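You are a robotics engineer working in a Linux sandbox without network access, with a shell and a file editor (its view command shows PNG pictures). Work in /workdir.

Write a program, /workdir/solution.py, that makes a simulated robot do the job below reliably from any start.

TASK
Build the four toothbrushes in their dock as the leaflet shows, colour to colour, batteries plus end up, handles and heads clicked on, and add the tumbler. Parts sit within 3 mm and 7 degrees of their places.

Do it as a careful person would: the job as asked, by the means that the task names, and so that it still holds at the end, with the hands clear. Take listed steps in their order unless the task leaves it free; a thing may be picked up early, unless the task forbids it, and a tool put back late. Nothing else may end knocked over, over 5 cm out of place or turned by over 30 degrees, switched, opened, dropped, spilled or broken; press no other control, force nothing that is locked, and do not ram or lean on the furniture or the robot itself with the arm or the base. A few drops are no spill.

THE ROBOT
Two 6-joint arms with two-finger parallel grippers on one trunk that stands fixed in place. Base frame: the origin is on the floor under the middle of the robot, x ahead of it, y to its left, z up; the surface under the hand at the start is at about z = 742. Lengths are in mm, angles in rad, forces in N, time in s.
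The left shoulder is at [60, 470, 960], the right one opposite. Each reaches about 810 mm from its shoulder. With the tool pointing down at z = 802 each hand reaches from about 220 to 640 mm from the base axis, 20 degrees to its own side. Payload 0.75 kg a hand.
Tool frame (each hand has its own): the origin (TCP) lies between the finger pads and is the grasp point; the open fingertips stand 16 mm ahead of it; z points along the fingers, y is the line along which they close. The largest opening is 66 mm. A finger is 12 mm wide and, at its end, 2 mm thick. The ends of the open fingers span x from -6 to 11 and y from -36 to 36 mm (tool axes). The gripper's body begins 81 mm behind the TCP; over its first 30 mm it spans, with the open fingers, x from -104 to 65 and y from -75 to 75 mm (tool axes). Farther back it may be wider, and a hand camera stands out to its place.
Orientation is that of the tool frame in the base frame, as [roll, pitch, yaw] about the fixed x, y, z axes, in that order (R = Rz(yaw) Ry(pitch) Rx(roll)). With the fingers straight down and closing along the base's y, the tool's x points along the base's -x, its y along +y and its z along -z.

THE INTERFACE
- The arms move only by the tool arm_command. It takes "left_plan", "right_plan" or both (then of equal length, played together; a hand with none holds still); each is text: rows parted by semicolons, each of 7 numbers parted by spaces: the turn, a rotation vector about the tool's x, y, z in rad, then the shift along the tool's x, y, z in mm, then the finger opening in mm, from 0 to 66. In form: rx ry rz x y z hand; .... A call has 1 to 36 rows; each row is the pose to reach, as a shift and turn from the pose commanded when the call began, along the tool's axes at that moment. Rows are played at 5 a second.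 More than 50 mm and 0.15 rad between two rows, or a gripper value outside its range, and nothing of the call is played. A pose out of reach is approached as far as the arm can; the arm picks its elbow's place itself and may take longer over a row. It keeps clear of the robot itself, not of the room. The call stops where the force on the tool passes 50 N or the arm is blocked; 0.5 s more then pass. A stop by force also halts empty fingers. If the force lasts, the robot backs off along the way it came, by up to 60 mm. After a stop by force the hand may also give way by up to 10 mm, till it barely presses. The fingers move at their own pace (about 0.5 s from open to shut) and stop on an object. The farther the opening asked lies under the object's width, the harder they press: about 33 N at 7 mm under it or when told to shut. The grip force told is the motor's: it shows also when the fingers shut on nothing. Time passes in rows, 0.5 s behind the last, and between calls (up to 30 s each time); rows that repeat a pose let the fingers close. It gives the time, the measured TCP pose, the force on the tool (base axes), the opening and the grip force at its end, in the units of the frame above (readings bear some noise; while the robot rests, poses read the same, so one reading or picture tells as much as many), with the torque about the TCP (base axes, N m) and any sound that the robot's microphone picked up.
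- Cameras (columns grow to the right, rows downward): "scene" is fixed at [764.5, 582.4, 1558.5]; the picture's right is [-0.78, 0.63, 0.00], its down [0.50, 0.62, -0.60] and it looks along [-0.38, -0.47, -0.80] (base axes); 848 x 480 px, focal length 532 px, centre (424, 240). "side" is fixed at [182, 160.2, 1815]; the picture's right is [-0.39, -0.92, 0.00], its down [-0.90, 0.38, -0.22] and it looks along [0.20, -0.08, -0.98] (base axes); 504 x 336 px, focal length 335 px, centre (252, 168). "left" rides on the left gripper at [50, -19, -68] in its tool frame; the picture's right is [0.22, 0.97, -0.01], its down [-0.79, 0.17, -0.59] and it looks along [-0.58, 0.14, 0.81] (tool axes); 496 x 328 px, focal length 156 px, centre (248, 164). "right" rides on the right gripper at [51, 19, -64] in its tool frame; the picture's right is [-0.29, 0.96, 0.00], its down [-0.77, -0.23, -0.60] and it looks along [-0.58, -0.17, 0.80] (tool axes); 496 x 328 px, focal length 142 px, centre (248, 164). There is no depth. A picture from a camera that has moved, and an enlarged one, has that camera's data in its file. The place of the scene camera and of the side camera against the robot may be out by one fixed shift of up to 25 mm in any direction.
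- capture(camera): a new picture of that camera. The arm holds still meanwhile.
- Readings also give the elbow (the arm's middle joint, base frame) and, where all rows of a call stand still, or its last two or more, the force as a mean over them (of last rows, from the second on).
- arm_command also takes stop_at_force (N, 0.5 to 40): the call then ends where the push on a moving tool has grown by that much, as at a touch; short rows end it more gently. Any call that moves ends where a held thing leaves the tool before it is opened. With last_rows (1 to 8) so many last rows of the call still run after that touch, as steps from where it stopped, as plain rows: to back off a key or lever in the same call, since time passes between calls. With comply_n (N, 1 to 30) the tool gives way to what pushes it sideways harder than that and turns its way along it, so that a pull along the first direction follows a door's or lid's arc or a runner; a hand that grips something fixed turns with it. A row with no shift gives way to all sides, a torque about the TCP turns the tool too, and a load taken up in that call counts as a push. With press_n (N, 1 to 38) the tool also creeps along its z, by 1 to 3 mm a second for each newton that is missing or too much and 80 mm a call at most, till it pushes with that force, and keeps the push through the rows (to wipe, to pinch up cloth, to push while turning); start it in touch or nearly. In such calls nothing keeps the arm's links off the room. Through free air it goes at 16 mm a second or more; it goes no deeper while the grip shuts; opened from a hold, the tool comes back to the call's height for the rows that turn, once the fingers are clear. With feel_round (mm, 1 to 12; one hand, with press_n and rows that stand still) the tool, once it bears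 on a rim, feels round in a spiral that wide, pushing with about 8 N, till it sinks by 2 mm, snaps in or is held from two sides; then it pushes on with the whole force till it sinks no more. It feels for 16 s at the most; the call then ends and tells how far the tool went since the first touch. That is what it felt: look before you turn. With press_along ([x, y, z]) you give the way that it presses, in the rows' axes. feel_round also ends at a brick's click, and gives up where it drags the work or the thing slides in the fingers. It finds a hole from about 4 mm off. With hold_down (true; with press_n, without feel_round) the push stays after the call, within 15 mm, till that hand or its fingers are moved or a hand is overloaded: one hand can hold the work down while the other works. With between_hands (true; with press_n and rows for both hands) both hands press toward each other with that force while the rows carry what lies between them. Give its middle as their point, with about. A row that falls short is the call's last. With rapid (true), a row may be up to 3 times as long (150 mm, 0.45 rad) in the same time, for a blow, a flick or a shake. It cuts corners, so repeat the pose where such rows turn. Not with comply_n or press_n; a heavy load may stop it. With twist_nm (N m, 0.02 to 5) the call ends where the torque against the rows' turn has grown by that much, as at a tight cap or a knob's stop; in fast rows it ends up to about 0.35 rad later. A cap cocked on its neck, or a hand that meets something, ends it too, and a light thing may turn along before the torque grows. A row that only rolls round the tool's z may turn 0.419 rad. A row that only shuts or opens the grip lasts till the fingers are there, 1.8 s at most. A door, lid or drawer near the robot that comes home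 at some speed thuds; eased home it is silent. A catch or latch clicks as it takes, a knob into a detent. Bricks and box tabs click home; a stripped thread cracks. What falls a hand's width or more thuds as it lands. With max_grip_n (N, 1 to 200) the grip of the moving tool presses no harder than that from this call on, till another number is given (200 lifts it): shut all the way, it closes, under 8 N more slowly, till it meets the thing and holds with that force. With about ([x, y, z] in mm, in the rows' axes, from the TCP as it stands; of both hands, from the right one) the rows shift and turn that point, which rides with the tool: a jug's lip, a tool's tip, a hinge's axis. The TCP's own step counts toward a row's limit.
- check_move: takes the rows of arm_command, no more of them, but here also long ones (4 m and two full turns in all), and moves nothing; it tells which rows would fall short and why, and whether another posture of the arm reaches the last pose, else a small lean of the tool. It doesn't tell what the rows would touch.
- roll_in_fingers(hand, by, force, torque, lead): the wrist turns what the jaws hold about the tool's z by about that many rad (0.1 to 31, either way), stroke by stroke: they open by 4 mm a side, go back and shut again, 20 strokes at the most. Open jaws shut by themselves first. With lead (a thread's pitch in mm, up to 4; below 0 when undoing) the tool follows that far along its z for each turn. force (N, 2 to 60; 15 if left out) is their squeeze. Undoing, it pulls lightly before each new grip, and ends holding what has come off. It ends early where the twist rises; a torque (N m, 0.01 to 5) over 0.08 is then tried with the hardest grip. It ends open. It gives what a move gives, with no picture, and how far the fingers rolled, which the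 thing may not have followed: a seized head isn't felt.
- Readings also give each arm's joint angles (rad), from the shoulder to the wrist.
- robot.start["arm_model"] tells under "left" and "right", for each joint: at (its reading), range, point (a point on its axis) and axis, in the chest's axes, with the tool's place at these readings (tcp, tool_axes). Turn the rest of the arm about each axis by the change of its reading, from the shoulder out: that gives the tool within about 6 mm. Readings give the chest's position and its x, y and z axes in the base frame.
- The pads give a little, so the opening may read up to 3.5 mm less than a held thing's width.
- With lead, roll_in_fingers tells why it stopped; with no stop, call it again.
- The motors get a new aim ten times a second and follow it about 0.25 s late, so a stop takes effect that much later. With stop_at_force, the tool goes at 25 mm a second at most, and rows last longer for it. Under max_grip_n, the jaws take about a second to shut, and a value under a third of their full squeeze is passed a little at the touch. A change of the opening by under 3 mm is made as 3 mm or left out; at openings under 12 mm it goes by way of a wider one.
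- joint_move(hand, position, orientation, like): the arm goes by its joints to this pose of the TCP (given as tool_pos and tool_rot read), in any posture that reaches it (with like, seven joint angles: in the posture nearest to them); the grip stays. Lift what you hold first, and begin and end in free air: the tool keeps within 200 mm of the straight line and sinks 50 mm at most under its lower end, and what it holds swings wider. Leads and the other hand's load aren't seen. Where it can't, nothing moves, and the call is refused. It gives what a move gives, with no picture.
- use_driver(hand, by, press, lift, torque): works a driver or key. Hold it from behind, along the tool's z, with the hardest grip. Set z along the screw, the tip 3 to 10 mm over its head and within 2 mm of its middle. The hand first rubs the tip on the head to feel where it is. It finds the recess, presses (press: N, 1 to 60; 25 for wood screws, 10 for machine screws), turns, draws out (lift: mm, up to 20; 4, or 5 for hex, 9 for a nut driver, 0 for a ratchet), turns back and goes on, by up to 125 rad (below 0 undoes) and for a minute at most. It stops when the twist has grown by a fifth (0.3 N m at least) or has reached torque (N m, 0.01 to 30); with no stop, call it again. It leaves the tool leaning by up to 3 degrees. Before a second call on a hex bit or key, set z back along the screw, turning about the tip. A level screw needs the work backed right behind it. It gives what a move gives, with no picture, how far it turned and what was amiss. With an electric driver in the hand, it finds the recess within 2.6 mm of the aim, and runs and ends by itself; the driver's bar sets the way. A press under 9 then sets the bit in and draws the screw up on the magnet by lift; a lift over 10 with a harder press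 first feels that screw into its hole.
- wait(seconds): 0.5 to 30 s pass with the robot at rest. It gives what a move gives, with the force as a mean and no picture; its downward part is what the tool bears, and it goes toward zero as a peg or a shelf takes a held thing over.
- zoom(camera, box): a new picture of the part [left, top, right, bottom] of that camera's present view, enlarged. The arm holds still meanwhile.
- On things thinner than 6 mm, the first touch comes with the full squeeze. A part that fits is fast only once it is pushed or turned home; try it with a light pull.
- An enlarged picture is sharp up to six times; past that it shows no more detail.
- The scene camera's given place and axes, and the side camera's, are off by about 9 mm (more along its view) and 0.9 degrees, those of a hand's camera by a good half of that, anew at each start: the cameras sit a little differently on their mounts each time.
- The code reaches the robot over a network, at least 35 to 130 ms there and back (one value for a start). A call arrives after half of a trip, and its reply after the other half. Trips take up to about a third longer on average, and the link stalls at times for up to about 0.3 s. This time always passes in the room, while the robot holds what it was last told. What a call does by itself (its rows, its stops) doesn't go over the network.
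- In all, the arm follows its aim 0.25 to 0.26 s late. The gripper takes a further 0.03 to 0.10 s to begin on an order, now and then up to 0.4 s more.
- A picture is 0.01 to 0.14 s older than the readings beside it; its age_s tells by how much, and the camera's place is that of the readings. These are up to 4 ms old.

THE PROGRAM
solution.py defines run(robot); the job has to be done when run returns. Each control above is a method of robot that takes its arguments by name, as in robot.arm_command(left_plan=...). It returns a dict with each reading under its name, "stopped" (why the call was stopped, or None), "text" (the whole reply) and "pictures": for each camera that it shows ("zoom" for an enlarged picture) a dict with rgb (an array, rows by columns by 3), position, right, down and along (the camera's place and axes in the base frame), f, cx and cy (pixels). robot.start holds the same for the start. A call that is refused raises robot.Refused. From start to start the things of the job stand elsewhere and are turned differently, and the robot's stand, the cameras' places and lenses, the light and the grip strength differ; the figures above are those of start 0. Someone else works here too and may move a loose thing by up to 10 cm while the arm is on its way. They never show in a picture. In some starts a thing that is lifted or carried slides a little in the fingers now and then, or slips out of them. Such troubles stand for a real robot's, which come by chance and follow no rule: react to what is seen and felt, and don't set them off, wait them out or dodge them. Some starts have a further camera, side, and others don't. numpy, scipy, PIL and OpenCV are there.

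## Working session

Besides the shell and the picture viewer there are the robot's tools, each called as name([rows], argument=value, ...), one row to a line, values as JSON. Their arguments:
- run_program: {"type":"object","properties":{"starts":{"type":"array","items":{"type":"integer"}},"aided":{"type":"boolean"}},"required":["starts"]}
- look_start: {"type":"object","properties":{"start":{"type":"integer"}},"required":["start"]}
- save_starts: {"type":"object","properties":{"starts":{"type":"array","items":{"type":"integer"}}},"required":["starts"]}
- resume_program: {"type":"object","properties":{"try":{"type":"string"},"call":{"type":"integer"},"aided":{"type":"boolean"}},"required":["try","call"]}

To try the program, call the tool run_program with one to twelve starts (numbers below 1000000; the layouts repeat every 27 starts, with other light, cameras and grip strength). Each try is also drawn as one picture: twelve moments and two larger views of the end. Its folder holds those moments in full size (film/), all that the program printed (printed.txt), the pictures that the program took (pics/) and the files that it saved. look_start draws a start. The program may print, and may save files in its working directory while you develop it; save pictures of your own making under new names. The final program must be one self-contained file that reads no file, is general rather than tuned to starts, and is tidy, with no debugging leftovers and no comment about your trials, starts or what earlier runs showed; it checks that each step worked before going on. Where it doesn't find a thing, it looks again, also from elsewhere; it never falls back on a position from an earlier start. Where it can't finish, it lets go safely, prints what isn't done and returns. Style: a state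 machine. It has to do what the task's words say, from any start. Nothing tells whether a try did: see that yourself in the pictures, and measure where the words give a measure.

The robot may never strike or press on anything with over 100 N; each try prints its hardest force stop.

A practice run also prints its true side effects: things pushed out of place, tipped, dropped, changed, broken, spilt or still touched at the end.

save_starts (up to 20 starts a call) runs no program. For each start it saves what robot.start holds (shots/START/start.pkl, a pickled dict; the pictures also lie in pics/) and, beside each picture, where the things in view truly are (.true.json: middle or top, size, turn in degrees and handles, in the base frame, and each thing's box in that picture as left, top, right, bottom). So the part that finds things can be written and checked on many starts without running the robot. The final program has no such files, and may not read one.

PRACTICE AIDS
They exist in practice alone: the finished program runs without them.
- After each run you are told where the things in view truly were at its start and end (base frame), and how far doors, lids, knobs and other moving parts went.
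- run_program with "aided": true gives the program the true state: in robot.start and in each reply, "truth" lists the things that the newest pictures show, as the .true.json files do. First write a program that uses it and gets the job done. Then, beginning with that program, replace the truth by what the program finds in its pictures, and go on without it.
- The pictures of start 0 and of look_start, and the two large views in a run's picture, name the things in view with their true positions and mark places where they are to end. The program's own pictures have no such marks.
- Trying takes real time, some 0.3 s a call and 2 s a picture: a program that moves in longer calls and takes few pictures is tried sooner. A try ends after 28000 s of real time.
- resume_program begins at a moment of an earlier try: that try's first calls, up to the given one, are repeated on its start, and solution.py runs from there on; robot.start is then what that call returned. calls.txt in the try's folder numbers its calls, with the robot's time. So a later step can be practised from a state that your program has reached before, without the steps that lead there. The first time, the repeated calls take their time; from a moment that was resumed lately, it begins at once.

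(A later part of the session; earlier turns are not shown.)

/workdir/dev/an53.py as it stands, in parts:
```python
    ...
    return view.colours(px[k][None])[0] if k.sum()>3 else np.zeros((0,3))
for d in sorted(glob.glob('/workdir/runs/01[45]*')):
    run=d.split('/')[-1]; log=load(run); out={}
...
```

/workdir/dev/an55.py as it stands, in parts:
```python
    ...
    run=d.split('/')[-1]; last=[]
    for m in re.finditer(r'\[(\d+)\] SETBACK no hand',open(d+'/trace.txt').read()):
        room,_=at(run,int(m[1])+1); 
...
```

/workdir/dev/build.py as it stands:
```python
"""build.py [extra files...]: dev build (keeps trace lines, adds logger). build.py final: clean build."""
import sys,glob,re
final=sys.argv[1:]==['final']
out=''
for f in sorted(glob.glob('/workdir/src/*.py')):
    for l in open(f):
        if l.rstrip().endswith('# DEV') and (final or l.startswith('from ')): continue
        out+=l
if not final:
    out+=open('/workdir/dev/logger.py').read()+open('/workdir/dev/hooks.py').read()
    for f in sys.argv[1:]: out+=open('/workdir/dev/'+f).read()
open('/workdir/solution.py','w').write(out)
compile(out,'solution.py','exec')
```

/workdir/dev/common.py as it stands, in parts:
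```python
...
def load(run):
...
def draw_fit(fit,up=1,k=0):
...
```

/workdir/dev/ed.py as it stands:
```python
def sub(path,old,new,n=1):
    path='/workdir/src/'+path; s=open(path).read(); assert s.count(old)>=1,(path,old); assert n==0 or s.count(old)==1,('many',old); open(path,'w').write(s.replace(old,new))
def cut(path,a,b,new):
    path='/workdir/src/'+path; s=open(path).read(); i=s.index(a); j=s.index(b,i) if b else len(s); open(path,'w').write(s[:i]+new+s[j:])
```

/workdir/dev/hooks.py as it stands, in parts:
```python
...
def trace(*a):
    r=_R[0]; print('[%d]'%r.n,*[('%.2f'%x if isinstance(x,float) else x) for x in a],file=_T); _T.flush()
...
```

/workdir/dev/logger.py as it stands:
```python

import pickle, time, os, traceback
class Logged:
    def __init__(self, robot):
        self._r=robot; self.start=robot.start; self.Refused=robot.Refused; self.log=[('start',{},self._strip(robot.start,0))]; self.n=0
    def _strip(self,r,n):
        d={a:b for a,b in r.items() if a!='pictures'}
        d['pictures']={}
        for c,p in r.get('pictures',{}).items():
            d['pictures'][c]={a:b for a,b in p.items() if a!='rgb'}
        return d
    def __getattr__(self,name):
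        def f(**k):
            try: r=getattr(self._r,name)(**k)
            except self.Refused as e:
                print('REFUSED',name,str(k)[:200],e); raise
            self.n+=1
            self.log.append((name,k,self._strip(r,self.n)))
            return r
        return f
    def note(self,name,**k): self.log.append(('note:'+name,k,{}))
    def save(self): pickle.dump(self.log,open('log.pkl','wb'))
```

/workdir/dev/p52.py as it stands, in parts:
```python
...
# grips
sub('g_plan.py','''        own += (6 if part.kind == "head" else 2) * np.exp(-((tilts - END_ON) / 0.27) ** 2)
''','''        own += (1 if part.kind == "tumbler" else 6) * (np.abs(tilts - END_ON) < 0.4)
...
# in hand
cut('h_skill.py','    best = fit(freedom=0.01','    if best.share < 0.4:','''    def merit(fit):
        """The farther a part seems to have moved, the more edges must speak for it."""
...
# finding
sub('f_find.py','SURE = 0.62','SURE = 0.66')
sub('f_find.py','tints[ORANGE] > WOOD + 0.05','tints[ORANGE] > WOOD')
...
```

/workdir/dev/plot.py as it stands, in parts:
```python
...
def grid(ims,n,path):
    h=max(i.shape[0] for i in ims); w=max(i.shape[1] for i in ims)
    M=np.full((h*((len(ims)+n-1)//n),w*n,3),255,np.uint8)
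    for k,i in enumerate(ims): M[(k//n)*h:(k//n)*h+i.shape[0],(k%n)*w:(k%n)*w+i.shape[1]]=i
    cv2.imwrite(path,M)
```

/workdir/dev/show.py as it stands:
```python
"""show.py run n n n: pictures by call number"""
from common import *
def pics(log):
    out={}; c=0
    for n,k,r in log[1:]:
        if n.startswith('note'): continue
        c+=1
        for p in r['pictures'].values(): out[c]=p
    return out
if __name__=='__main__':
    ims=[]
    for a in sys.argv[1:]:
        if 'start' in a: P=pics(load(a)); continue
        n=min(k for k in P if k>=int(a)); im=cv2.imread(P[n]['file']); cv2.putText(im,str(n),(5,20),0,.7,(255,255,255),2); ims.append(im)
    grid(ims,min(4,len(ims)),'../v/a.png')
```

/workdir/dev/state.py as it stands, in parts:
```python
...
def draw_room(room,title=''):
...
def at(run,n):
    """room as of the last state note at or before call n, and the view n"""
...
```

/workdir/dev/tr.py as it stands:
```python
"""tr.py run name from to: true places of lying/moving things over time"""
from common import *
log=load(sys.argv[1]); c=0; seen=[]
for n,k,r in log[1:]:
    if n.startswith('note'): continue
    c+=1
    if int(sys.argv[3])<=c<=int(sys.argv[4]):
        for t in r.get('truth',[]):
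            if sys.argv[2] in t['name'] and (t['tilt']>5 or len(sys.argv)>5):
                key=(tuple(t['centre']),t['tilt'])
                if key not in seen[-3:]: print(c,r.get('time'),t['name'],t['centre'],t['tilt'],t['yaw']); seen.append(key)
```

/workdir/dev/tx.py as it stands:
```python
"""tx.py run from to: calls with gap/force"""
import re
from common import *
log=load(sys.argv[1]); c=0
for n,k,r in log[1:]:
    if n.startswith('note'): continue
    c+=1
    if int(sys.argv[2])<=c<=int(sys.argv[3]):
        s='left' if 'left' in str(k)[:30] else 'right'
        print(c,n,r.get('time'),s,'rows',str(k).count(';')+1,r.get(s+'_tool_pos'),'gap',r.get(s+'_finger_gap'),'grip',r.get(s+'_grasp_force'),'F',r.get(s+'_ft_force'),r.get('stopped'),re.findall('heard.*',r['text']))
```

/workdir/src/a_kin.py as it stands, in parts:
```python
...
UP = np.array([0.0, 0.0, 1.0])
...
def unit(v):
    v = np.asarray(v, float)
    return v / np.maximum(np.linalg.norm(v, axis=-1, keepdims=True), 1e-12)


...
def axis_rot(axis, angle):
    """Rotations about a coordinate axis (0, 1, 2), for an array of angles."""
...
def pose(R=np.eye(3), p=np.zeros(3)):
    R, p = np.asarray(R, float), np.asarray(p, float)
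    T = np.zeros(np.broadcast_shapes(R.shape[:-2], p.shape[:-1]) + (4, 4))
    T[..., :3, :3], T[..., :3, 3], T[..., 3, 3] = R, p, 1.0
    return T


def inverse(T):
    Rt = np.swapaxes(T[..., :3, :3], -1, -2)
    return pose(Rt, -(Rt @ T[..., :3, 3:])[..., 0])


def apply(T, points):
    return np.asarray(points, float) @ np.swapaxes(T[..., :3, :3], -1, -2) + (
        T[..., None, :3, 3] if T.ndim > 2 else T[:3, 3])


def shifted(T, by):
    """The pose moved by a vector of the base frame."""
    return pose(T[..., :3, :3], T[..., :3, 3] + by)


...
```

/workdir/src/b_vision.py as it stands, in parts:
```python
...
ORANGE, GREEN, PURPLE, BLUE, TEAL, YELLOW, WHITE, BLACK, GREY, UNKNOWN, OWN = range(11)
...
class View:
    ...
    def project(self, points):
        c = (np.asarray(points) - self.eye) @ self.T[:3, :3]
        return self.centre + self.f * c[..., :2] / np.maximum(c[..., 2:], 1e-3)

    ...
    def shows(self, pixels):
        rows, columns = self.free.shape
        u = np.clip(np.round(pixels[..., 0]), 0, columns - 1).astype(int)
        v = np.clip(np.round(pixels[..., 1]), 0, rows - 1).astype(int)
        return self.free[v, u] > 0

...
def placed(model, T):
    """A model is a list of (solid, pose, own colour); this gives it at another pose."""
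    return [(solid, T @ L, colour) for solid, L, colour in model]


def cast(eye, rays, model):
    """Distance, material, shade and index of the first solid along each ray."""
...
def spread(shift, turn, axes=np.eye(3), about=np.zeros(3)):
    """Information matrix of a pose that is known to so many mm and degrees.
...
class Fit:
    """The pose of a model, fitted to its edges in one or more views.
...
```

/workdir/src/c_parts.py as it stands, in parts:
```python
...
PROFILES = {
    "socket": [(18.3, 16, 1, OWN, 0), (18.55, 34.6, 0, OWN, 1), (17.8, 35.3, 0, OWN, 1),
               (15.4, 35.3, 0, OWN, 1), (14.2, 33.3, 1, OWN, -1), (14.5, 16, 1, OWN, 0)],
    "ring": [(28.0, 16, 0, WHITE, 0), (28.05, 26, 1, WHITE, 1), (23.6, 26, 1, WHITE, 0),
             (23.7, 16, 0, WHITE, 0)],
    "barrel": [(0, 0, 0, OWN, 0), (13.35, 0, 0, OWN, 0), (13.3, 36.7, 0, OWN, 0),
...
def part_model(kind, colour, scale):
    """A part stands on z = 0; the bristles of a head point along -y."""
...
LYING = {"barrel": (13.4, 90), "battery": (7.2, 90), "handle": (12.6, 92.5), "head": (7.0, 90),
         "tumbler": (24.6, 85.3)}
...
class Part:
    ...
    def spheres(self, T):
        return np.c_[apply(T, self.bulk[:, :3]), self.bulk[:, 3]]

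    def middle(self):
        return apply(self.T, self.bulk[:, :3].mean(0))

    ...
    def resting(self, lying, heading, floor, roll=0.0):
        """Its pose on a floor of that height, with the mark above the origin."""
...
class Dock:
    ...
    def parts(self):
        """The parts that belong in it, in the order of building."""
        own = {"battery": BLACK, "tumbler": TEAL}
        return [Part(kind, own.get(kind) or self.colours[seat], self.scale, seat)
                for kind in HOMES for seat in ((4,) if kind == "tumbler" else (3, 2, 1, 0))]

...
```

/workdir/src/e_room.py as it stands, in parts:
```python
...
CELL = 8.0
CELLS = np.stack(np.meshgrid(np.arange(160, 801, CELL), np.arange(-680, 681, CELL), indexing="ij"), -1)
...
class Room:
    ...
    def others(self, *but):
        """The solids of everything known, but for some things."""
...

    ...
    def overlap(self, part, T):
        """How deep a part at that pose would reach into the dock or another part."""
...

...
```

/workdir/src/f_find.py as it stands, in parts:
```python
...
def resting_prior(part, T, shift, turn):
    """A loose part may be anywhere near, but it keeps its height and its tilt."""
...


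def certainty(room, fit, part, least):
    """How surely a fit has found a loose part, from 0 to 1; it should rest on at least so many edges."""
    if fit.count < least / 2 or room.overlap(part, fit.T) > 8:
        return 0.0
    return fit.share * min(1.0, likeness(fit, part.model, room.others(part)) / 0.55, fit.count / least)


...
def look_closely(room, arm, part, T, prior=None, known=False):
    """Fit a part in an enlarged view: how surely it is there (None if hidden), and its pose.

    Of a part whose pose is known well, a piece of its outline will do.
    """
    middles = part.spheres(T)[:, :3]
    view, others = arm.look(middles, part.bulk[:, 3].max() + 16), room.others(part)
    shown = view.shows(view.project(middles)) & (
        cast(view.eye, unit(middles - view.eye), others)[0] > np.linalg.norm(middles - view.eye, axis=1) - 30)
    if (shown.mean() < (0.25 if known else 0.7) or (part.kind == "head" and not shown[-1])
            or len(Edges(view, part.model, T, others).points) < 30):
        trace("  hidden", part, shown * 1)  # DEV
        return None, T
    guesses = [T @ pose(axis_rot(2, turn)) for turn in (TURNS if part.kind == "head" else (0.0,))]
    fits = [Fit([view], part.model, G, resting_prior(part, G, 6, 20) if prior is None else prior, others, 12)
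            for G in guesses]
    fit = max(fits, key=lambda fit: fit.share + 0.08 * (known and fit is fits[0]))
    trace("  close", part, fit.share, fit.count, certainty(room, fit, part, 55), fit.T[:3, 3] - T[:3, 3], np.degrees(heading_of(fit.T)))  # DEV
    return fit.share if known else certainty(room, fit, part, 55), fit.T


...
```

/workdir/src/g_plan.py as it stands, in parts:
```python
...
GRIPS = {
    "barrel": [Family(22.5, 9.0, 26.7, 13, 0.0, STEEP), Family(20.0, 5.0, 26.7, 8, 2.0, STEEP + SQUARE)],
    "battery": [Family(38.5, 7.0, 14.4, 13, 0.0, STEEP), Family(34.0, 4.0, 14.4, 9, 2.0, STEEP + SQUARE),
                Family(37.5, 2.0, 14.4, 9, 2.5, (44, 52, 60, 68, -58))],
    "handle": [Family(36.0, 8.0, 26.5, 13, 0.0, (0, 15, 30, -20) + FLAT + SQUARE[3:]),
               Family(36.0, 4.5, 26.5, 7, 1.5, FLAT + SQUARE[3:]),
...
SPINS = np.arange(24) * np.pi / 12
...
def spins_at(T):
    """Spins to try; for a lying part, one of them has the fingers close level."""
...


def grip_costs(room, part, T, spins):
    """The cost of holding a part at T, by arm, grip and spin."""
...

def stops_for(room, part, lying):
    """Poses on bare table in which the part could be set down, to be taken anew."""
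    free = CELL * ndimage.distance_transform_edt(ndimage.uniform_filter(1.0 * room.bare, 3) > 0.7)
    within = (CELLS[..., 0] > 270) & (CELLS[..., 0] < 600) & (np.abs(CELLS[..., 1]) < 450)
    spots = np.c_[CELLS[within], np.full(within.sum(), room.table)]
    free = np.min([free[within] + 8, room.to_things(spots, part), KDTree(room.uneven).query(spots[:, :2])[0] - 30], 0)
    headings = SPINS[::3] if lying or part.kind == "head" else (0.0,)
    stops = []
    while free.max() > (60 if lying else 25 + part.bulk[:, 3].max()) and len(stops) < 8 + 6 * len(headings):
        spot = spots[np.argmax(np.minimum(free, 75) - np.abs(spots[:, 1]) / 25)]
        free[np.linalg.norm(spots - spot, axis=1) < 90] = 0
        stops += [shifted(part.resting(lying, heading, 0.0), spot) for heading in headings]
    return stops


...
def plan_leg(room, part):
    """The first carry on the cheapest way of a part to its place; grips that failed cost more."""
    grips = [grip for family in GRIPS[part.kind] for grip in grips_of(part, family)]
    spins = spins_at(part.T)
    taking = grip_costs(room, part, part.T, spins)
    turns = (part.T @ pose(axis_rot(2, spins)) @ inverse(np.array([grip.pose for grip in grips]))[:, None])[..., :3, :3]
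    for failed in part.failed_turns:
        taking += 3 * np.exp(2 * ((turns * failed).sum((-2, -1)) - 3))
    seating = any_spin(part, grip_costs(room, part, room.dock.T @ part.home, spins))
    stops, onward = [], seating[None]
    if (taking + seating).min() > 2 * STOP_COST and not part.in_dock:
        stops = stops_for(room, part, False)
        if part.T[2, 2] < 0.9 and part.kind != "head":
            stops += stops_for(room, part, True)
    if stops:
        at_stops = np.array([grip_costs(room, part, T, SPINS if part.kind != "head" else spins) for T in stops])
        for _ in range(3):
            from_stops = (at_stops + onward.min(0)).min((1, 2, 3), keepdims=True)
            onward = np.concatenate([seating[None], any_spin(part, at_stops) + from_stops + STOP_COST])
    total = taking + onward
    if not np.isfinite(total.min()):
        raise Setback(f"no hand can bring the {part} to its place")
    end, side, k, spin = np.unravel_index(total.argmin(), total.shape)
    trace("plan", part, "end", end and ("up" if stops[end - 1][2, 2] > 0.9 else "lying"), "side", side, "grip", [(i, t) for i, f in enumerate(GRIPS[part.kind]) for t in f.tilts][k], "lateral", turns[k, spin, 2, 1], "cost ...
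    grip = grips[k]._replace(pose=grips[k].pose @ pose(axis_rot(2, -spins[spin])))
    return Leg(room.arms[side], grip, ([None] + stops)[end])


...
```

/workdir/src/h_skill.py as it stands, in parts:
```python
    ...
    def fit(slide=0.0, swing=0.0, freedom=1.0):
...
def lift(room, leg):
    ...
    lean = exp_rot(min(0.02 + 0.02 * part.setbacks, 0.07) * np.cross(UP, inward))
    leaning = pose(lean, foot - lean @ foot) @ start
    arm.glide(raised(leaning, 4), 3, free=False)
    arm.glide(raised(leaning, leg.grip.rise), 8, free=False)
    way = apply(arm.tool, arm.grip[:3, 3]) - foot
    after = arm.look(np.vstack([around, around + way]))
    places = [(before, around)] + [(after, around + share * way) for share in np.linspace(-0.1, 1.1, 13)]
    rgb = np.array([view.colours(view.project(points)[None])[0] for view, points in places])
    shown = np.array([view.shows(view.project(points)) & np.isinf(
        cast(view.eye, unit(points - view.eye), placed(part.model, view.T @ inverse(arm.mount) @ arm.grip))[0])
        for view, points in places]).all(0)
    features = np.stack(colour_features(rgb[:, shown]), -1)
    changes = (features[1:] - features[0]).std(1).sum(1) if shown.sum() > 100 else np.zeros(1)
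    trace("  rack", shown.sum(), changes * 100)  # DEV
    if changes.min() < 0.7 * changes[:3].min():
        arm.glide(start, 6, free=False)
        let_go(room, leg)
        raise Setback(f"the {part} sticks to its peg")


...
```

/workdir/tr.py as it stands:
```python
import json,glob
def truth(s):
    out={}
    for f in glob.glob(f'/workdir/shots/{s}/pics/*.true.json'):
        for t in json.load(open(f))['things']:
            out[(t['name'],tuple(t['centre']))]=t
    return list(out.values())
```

```bash
cd /workdir/dev && cat > an57.py <<'E'
from state import *
ims=[]
for run,n in (('016_start0',272),('016_start0',420),('016_start0',859),('016_start4',286),('016_start29',326),('016_start29',429)):
    log=load(run); ns=[k for m,k,_ in log if m=='note:probe' and k['fn']=='look_closely' and k['n']<n and k['n']>n-8]
    for k in ns[::-1]:
        room,v=at(run,k['n']+1); part=room.parts[k['a'][0][1]]; T=k['a'][1]
        if part.kind=='battery' and T[2,2]<.9: break
    for sz in (2.0,0.5):
        G=T if sz==2 else shifted(T,UP*(room.table+7.2*part.scale-apply(T,part.mark)[2]))
        f=Fit([v],part.model,G,spread((6,6,sz),(1.5,1.5,20),G[:3,:3].T,part.mark),room.others(part),12)
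        print(run,k['n']+1,sz,round(f.share,2),f.count,(apply(f.T,(0,0,25*part.scale))-UP*room.table).round(1))
        if sz==2: ims.append(draw_fit(f))
grid(ims,3,'../v/a.png')
E
python an57.py; python tr.py 016_start0 battery 268 274;  python tr.py 016_start4 battery 284 288
```

```text
016_start0 272 2.0 0.87 111 [493.   -1.    4.2]
016_start0 272 0.5 0.78 102 [492.6  -2.6   6.6]
016_start0 420 2.0 0.97 120 [493.5  -0.5   4. ]
016_start0 420 0.5 0.81 104 [492.9  -2.3   6.5]
016_start0 859 2.0 0.93 111 [493.5  -0.2   3.2]
016_start0 859 0.5 0.68 83 [492.4  -2.4   6.8]
016_start4 286 2.0 0.86 114 [541.2 -57.3   4.6]
016_start4 286 0.5 0.87 116 [539.5 -57.8   7.1]
016_start29 286 2.0 0.86 114 [541.2 -57.3   4.6]
016_start29 286 0.5 0.87 116 [539.5 -57.8   7.1]
016_start29 428 2.0 1.0 55 [360.1 110.1  44. ]
016_start29 428 0.5 0.0 0 [360.6 111.2  10.9]
268 None battery [499.0, -5.0, 749.0] 90 -124.0
284 None battery [538.0, -53.0, 750.0] 90 -43.0
```

View /workdir/v/a.png

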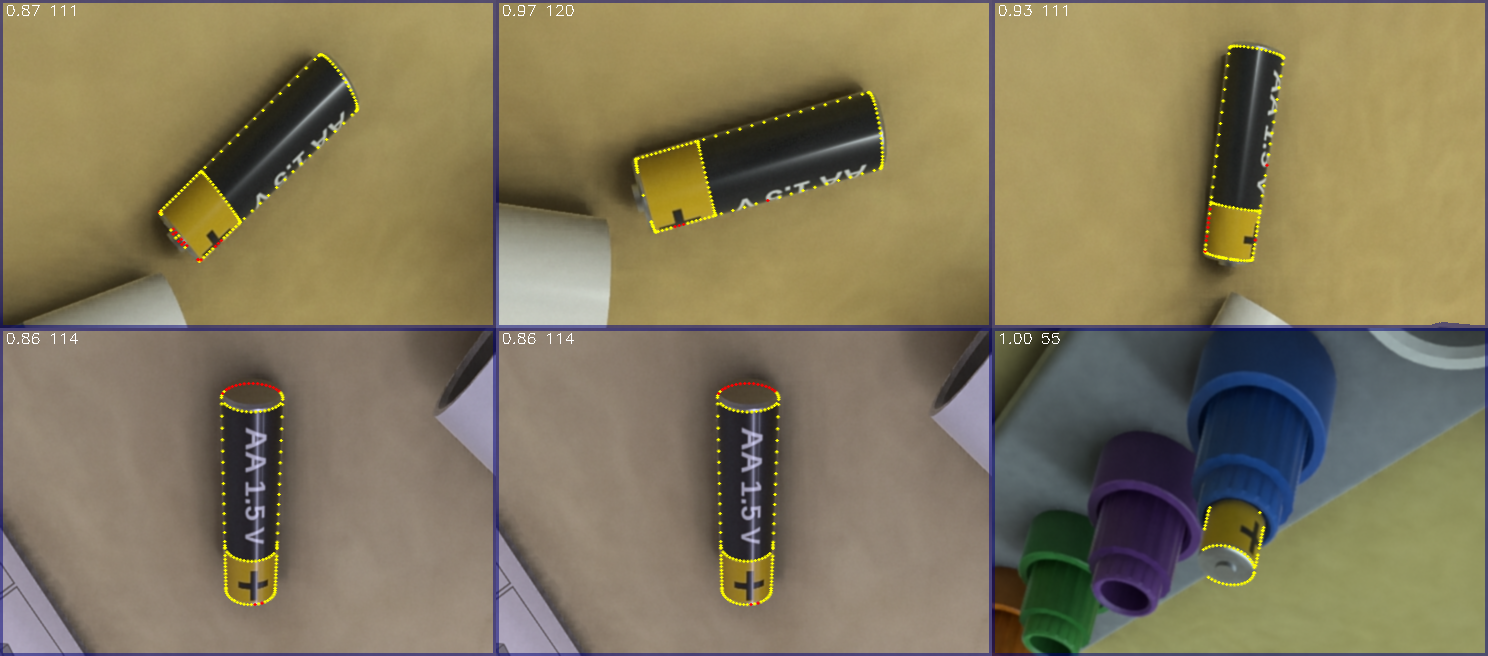

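```bash
cd /workdir/dev && cat > an58.py <<'E'
from state import *
import c_parts
cases=[]
for run in ('016_start0','016_start1','016_start4','016_start29','015_start13'):
    log=load(run); ns=[k for m,k,_ in log if m=='note:probe' and k['fn']=='look_closely']; cnt={0:0,1:0}
    for k in ns:
        room,v=at(run,k['n']+1); part=room.parts[k['a'][0][1]]; T=k['a'][1]
        if part.kind!='battery' or part.in_dock or v is None or len(k['a'])>2: continue
        ly=int(T[2,2]<.9)
        if cnt[ly]>=(5 if ly else 2): continue
        f=Fit([v],part.model,T,resting_prior(part,T,6,20),room.others(part),12)
        if f.share>.8 and f.count>80: cases.append((room,v,part,f.T,ly)); cnt[ly]+=1
print(len(cases))
def test(prof):
    c_parts.PROFILES['battery'][:]=prof; out=[]
    for room,v,part,T,ly in cases:
        m=part_model('battery',BLACK,part.scale)
        z=lambda T:(apply(T,part.mark)[2]-7.2*part.scale if ly else T[2,3])-room.table
        d=unit(apply(T,part.mark)-v.eye); G=shifted(T,-d*z(T)/d[2])
        f=Fit([v],m,G,resting_prior(part,G,6,20),room.others(part),3); out.append((ly,z(f.T),f.share))
    o=np.array(out); return ' '.join('%s z %.1f/%.1f sh %.3f'%('SL'[l],o[o[:,0]==l,1].mean(),o[o[:,0]==l,1].std(),o[o[:,0]==l,2].mean()) for l in (0,1))
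print('now',test(list(PROFILES['battery'])))
for b,band,top,r in ((0,36.5,49.3,7.25),(0.4,36.5,49.6,7.25),(0.4,36.5,49.2,7.25),(0.4,36.5,49.6,7.15),(0.7,36.5,50,7.2),(0.7,36.8,49.8,7.2),(0.4,36.2,49.4,7.2)):
    print(b,band,top,r,test([(0,0,0,GREY,0),(r-.08,b,1,BLACK,0),(r,band,1,YELLOW,0),(r,top,1,GREY,0),(0,top+1,0,GREY,0)]))
E
python an58.py
```

```text
32
now S z 0.1/0.2 sh 0.973 L z -0.9/1.4 sh 0.911
0 36.5 49.3 7.25 S z 1.3/0.3 sh 0.975 L z -0.7/1.2 sh 0.919
0.4 36.5 49.6 7.25 S z 1.1/0.3 sh 0.981 L z -0.2/1.1 sh 0.915
0.4 36.5 49.2 7.25 S z 1.6/0.3 sh 0.972 L z 0.1/0.9 sh 0.912
0.4 36.5 49.6 7.15 S z 1.3/0.4 sh 0.982 L z 0.1/1.1 sh 0.912
0.7 36.5 50 7.2 S z 0.6/0.2 sh 0.974 L z 0.3/1.0 sh 0.887
0.7 36.8 49.8 7.2 S z 1.2/0.3 sh 0.978 L z 0.0/1.0 sh 0.912
0.4 36.2 49.4 7.2 S z 1.5/0.2 sh 0.978 L z 0.4/0.9 sh 0.906
```

```bash
cd /workdir/dev && cat > an59.py <<'E'
"""an59.py kind n: planner on random fallen poses"""
from state import *
import time
kind=sys.argv[1]; N=int(sys.argv[2]); rng=np.random.default_rng(1); res=[]; ims=[]
for d in sorted(glob.glob('/workdir/runs/01[45]*')):
    run=d.split('/')[-1]; log=load(run)
    takes=[int(l[1:l.index(']')]) for l in open(d+'/trace.txt') if 'STATE take' in l and kind in l]
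    for _ in range(N):
        if not takes: break
        n=rng.choice(takes); room,_v=at(run,n+1); p=room.part
        if p.T is None: continue
        m=p.middle()
        for _ in range(50):
            spot=m+rng.normal(0,35,3)+(room.dock.T[:3,3]-m)*rng.random()*(rng.random()<.4)
            T=shifted(p.resting(True,rng.uniform(0,6.28),room.table,rng.choice([0,1.57,3.14,4.71])),spot*(1,1,0))
            c=ndimage.map_coordinates(room.to_clutter,((p.spheres(T)[:,:2]-CELLS[0,0])/CELL).T,order=1,mode='nearest')
            if room.overlap(p,T)<1 and p.spheres(T)[:,0].min()>190 and c.min()>4: break
        p.T=T; T0=T; t=time.time(); legs=0; why=''
        try:
            while legs<5:
                leg=plan_leg(room,p); legs+=1
                if leg.stop is None: break
                p.T=leg.stop
        except Setback as e:
            c=grip_costs(room,p,p.T,spins_at(p.T)); names=[(i,t) for i,f in enumerate(GRIPS[p.kind]) for t in f.tilts]
            tk=[('LR'[a],*names[k]) for a,k in np.argwhere(np.isfinite(c.min(2)))]
            why='notake' if not tk else 'noway'
            print(run,n,legs,why,(p.middle()-UP*room.table).round(),p.T[:2,2].round(1),'y',p.T[2,1].round(1),'ovl %.0f'%room.overlap(p,p.T),tk[:6])
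            im=draw_room(room,run[4:]+' '+why); s=p.middle(); cv2.circle(im,(int((684-s[1])*3/8),int((804-s[0])*3/8)),20,(0,0,0),1); ims.append(im)
        res.append((legs if not why else -1,time.time()-t))
r=np.array(res); print(kind,{int(k):int((r[:,0]==k).sum()) for k in np.unique(r[:,0])},'time',r[:,1].mean().round(1),r[:,1].max().round(1))
if ims: grid(ims[:12],3,'../v/a_%s.png'%kind)
E
(python an59.py battery 2; python an59.py barrel 2) > /tmp/o1 2>&1 & python an59.py head 2; python an59.py handle 1; wait; cat /tmp/o1
```

```text
014_start1 632 0 noway [ 272. -335.    6.] [-0.8 -0.7] y 1.0 ovl -126 [('R', 1, 90), ('R', 1, -90), ('R', 2, 90), ('R', 2, -90)]
014_start2 530 0 noway [344.  12.   6.] [1. 0.] y 0.0 ovl -44 [('L', 2, 76), ('L', 2, 90), ('L', 2, -90), ('R', 2, 90), ('R', 2, -90)]
014_start3 677 0 notake [516.  50.   7.] [1.  0.2] y -1.0 ovl -48 []
014_start4 565 0 noway [ 253. -256.    7.] [-1.   0.1] y -1.0 ovl -24 [('R', 1, 90), ('R', 1, 105), ('R', 1, -90), ('R', 1, -112), ('R', 2, 90), ('R', 2, -90)]
014_start5 500 0 noway [ 365. -442.    7.] [-0.9  0.4] y 0.0 ovl -95 [('R', 2, 90), ('R', 2, -90)]
014_start7 567 0 notake [ 229. -346.    7.] [ 0.3 -1. ] y 0.0 ovl -15 []
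014_start7 567 0 notake [ 235. -272.    7.] [0.8 0.6] y 0.0 ovl -12 []
015_start10 671 0 noway [ 292. -461.    7.] [-0.6 -0.8] y 0.0 ovl -168 [('R', 2, 76), ('R', 2, 90), ('R', 2, -60), ('R', 2, -90)]
015_start11 556 0 noway [ 242. -211.    7.] [-0.5  0.9] y -1.0 ovl -30 [('R', 1, -90)]
015_start11 556 0 noway [ 264. -245.    7.] [-0.7 -0.7] y -1.0 ovl -39 [('R', 1, -90), ('R', 2, -90)]
015_start12 541 0 noway [ 293. -151.    7.] [-0.9  0.5] y 0.0 ovl -43 [('R', 2, 90), ('R', 2, -90)]
015_start12 719 0 noway [ 286. -364.    7.] [-0.7 -0.7] y 0.0 ovl -176 [('R', 2, 90), ('R', 2, -90)]
015_start13 880 0 noway [366.  80.   7.] [0.9 0.4] y 0.0 ovl -19 [('L', 2, -90)]
015_start30 546 0 noway [261.  66.   7.] [-1.  -0.1] y 1.0 ovl -7 [('L', 2, 90), ('R', 2, 90)]
015_start8 527 0 noway [ 295. -303.    7.] [-0.1  1. ] y 1.0 ovl -30 [('R', 1, 90), ('R', 1, 105), ('R', 1, -75), ('R', 1, -90), ('R', 1, -112)]
015_start9 564 0 noway [241. -60.   6.] [-0.8 -0.6] y 1.0 ovl -17 [('L', 1, 90), ('L', 2, 90), ('R', 1, 90), ('R', 2, 90)]
head {-1: 16, 1: 7, 2: 9} time 11.5 16.6
015_start13 771 0 notake [580.  17.  12.] [-0.7 -0.7] y 0.0 ovl -28 []
handle {-1: 1, 1: 14, 2: 1} time 2.6 13.7
battery {1: 25, 2: 7} time 3.6 9.5
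014_start2 158 0 notake [569. 438.  12.] [0.6 0.8] y 0.0 ovl -1 []
014_start3 160 0 notake [409. 149.  14.] [ 0.1 -1. ] y 0.0 ovl -3 []
015_start29 198 0 notake [585. 432.  12.] [-0.5 -0.9] y 0.0 ovl -12 []
015_start9 217 0 notake [673. 226.  12.] [-0.9 -0.5] y 0.0 ovl -41 []
barrel {-1: 4, 1: 20, 2: 8} time 3.8 8.5
```

```bash
cd /workdir/dev && cat > p60.py <<'E'
from ed import *
sub('f_find.py','''def certainty(room''','''def grounded(room, part, T, eye):
    """A part's pose, brought nearer along the line of sight if it would reach into the table."""
    mark = apply(T, part.mark)
    lowest = T[2, 3] if T[2, 2] > 0.9 else mark[2] - LYING[part.kind][0] * part.scale
    return shifted(T, (eye - mark) * max(room.table - lowest, 0.0) / (eye - mark)[2])


def certainty(room''')
sub('f_find.py','''    fits = [Fit([view], part.model, G, resting_prior(part, G, 6, 20) if prior is None else prior, others, 12)
''','''    if T[2, 2] < 0.9 and not known:
        middle = apply(T, part.model[0][0].middle) * (1, 1, 0)
        guesses.append(pose(axis_rot(2, np.pi), 2 * middle) @ T)
    fits = [Fit([view], part.model, G, resting_prior(part, G, 6, 20) if prior is None else prior, others, 12)
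''')
sub('f_find.py','''    return fit.share if known else certainty(room, fit, part, 55), fit.T
''','''    return fit.share if known else certainty(room, fit, part, 55), grounded(room, part, fit.T, view.eye)
''')
sub('h_skill.py','''    shown = np.array([view.shows(view.project(points)) & np.isinf(
        cast(view.eye, unit(points - view.eye), placed(part.model, view.T @ inverse(arm.mount) @ arm.grip))[0])
        for view, points in places]).all(0)
''','''    shown = np.ones(len(around), bool)
    for view, points in places:
        solids = room.others(part) + placed(part.model, view.T @ inverse(arm.mount) @ arm.grip)
        shown &= view.shows(view.project(points)) & np.isinf(cast(view.eye, unit(points - view.eye), solids)[0])
''')
sub('g_plan.py','''def stops_for(room, part, lying):''','''def stops_for(room, part, lying, roll=0.0):''')
sub('g_plan.py','''part.resting(lying, heading, 0.0), spot)''','''part.resting(lying, heading, 0.0, roll), spot)''')
sub('g_plan.py','''        if part.T[2, 2] < 0.9 and part.kind != "head":
            stops += stops_for(room, part, True)
''','''        if part.T[2, 2] < 0.9:
            stops += stops_for(room, part, True, np.pi - spins[0])
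''')
sub('g_plan.py','''grip_costs(room, part, T, SPINS if part.kind != "head" else spins) for T in stops]''','''grip_costs(room, part, T, spins) for T in stops]''')
sub('g_plan.py','''    if not np.isfinite(total.min()):
''','''    if not np.isfinite(total.min()):
        part.setbacks += 1
''')
E
python p60.py; python an59.py head 1 > /tmp/o1 2>&1 & sed -n '/^\[5[0-9][0-9]\] STATE take blue head/,/^\[64/p' ../runs/016_start4/trace.txt | grep -v "settle\|push\|dock\|host" | cut -c1-170 | head -70; wait; cat /tmp/o1
```

```text
014_start2 724 0 notake [444. -12.   6.] [-0.1  1. ] y 0.0 ovl -60 []
015_start12 541 0 notake [ 307. -157.    7.] [0.5 0.8] y 0.0 ovl -31 []
015_start8 604 0 notake [ 214. -198.    7.] [-0.2  1. ] y 0.0 ovl -65 []
head {-1: 3, 1: 3, 2: 7, 3: 3} time 20.0 38.7
```

```bash
cd /workdir/dev && awk -F'[][]' '$2>=560 && $2<=640' ../runs/016_start4/trace.txt | grep -v "settle\|push\|dock\|host" | cut -c1-150 | head -60
```

```text
[561]   close green handle 0.95 161 0.00 [0.35 0.18 0.61] -17.35
[561]   offset green handle [-0.24  0.31  0.61 -0.29  0.39 83.1 ] True [ -0.2   0.2   0.6   0.  274. ]
[561] STATE choose green handle
[561] STATE locate orange handle
[563]   close orange handle 0.94 195 0.94 [ 0.6   0.67 -0.69] -102.92
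[564] STATE take orange handle
[564] plan orange handle end 0 side 1 grip (0, 60) lateral -0.00 cost 3.94 2.49 direct 3.94
[567]   close orange handle 0.97 169 0.97 [-0.12 -0.53  0.14] -102.73
[572]   shut 24.80 27.30
[574]   inhand 0.95 136 0.95 [ 0.44  0.26 -1.03 -0.07  0.13 -0.  ] 136 gap 24.80
[574] STATE seat orange handle
[574]   carry 1.44
[577]   inhand 0.91 132 0.91 [ 0.01  0.   -0.   -0.   -0.    0.  ] 132 gap 24.80
[579]   inhand 0.88 126 0.88 [ 0.  0. -0.  0. -0.  0.] 126 gap 24.80
[583]   enter 0 [ 0.24 -0.34 -6.44] [0.7 1.5 2.2]
[584]   down [0.7  0.36 1.66] [ -3.3 -11.    3.4]
[593] STATE verify orange handle
[597]   close orange handle 0.98 166 0.00 [0.06 0.69 0.79] -9.92
[597]   offset orange handle [-0.69 -0.07  0.79 -0.26  0.55 90.46] True [ -0.4   0.5   0.6   0.  -79. ]
[597] STATE choose orange handle
[597] STATE locate purple head
[599]   close purple head 0.99 188 0.99 [-0.36 -0.45  0.18] -88.41
[600]   hidden blue head [0 0 0 0 0 0 0]
[601]   close green head 0.96 170 0.96 [-0.34 -0.74 -0.03] -45.72
[602]   close orange head 0.99 199 0.99 [-0.15 -0.49  0.32] -95.43
[603] STATE take purple head
[603] plan purple head end 0 side 1 grip (0, 0) lateral -0.01 cost 1.22 0.66 direct 1.22
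[606]   close purple head 0.97 171 0.90 [-0.27 -0.38  0.49] -89.62
[609]   shut 13.30 15.86
[613]   rack 898 [16.64 14.81 17.08 21.54 26.3  29.18 30.26 31.71 34.37 37.54 41.02 43.25 45.16]
[613] INJECT drop purple head
[617] SETBACK the purple head has slipped out
[617] STATE recover purple head
[618] STATE choose purple head
[618] STATE search purple head
[622] scan 2 [ 246. -323.  765.] [('head', 0.0), ('head', 0.11), ('head', 0.97), ('head', 0.97)]
[623]   close purple head 0.98 185 0.98 [ 1.8  -0.98  0.21] -90.01
[624]   close purple head 0.87 158 0.87 [0.63 0.49 2.13] 162.23
[624] STATE locate purple head
[626]   close purple head 0.97 104 0.97 [-0.19  1.12  0.54] 44.53
[627]   close blue head 0.16 30 0.00 [ -9.41 -12.49   0.61] -73.96
[628] scan 3 [ 258. -232.  765.] [('head', 0.32), ('head', 0.25), ('head', 0.95), ('head', 0.79)]
[629]   close blue head 0.96 163 0.96 [ 0.64 -0.06  1.19] -1.39
[630]   close blue head 0.75 119 0.75 [ 0.16 -0.41 -0.37] 128.60
[631]   close orange head 0.18 34 0.00 [ 2.75 14.99 -1.3 ] -90.50
[632] scan 0 [ 295. -272.  765.] [('head', 0.15), ('head', 0.19), ('head', 0.99), ('head', 0.8)]
[633]   close orange head 0.98 129 0.98 [0.1  0.06 0.33] -158.24
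[634]   close orange head 0.84 111 0.84 [ 0.11 -0.73 -1.5 ] -152.31
[635] STATE take purple head
[635] SETBACK no hand can bring the purple head to its place
[635] STATE recover purple head
[635] STATE choose purple head
[635] STATE locate green head
[637]   close green head 0.96 187 0.96 [ 0.2  -0.32 -0.19] -46.03
[638] STATE take green head
[638] plan green head end 0 side 1 grip (0, 12) lateral -0.02 cost 1.30 0.75 direct 1.30
```

View /workdir/v/a_head.png

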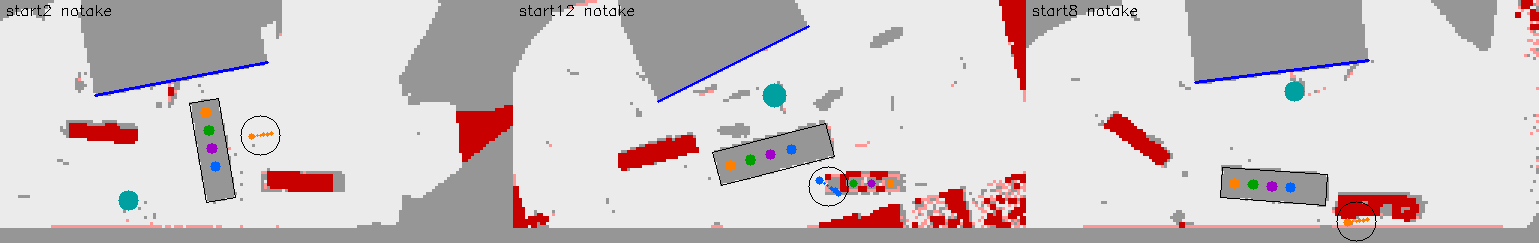

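```bash
cd /workdir/dev && python show.py 016_start4 603 606 610 613 620 622 627 635; python tx.py 016_start4 606 620
```

```text
606 zoom None right rows 1 None gap None grip None F None None []
607 arm_command 882.7 right rows 4 [233.3, -352.8, 868.1] gap 29.0 grip 0.0 F [0.8, 1.3, 2.8] None []
608 arm_command 884.7 right rows 7 [235.5, -354.0, 833.9] gap 29.0 grip 0.2 F [0.2, 0.2, 4.8] None []
609 arm_command 885.9 right rows 2 [236.0, -354.0, 833.8] gap 13.3 grip 33.0 F [1.4, 0.7, 4.5] None []
610 zoom None right rows 1 None gap None grip None F None None []
611 arm_command 887.3 right rows 4 [235.8, -352.3, 837.8] gap 13.3 grip 32.9 F [-0.1, -0.5, -4.8] None []
612 arm_command 889.4 right rows 8 [233.0, -349.5, 879.4] gap 13.3 grip 32.8 F [0.0, -0.5, -5.5] None []
613 zoom None right rows 1 None gap None grip None F None None []
614 arm_command 891.5 right rows 7 [227.8, -350.8, 876.1] gap 13.3 grip 33.1 F [-2.9, -2.4, -1.0] None []
615 arm_command 892.6 right rows 2 [227.4, -350.7, 876.2] gap 21.3 grip 0.2 F [-3.1, -3.4, -0.7] None []
616 arm_command 894.4 right rows 6 [227.5, -349.6, 900.0] gap 21.3 grip 0.0 F [0.8, 0.6, -4.0] None []
617 arm_command 895.5 right rows 2 [227.1, -349.4, 900.7] gap 0.0 grip 23.4 F [-0.6, 0.1, -3.7] None []
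618 arm_command 896.7 right rows 2 [226.9, -349.1, 900.7] gap 29.0 grip 0.0 F [-0.4, 0.0, -3.6] None []
619 joint_move 897.5 right rows 1 [226.9, -349.1, 900.8] gap 29.0 grip 0.0 F [0.6, 0.6, -4.7] None []
620 arm_command 900.1 right rows 10 [300.8, -247.4, 885.8] gap 29.0 grip 0.1 F [-5.2, -6.4, 0.0] None []
```

View /workdir/v/a.png

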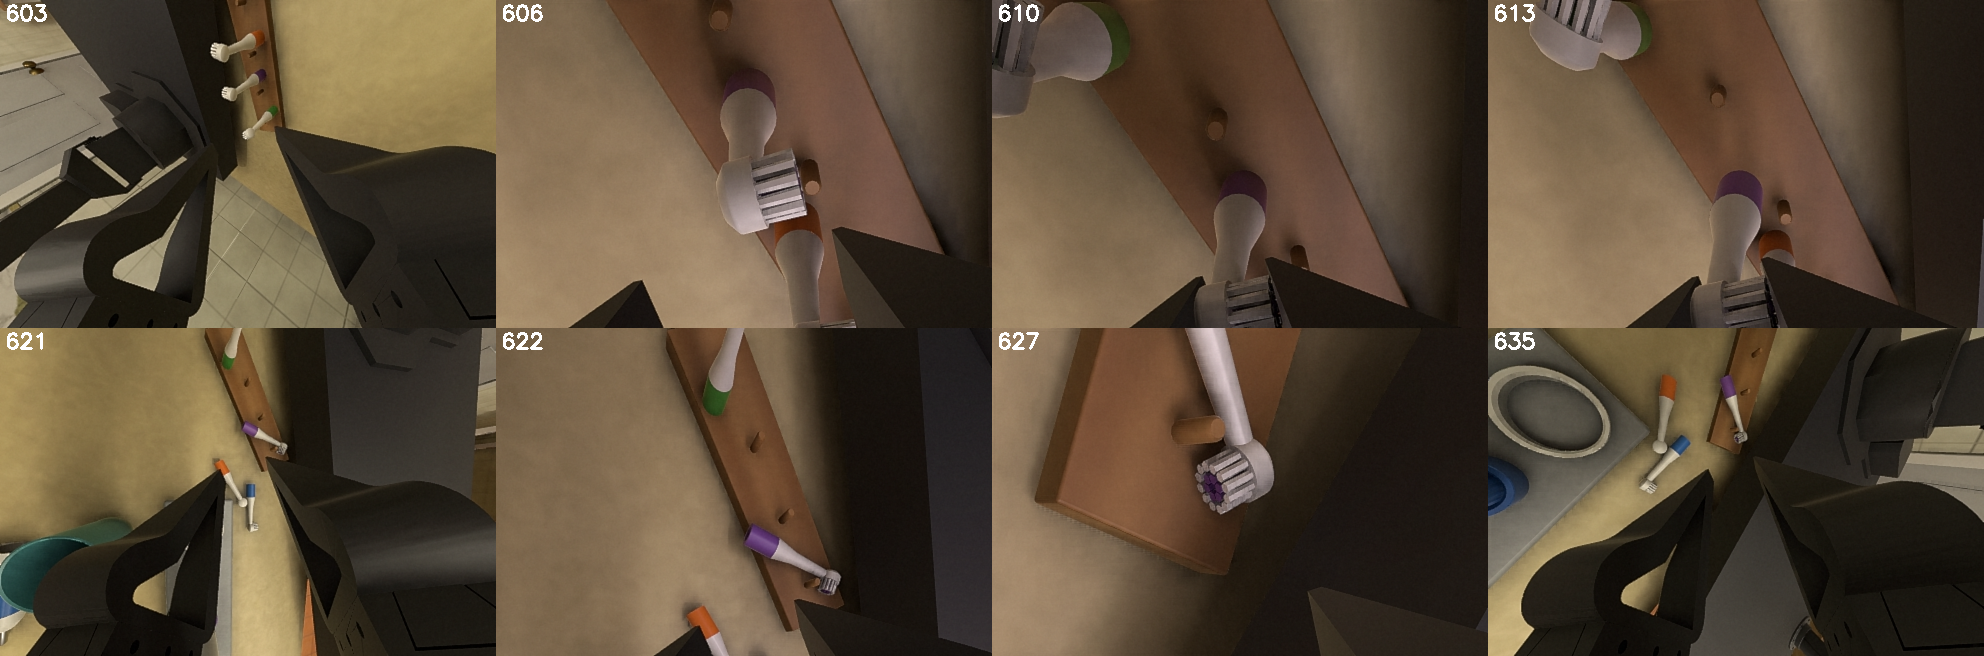

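```bash
cd /workdir && python dev/build.py && grep -c INJECT solution.py
```

```text
0
```

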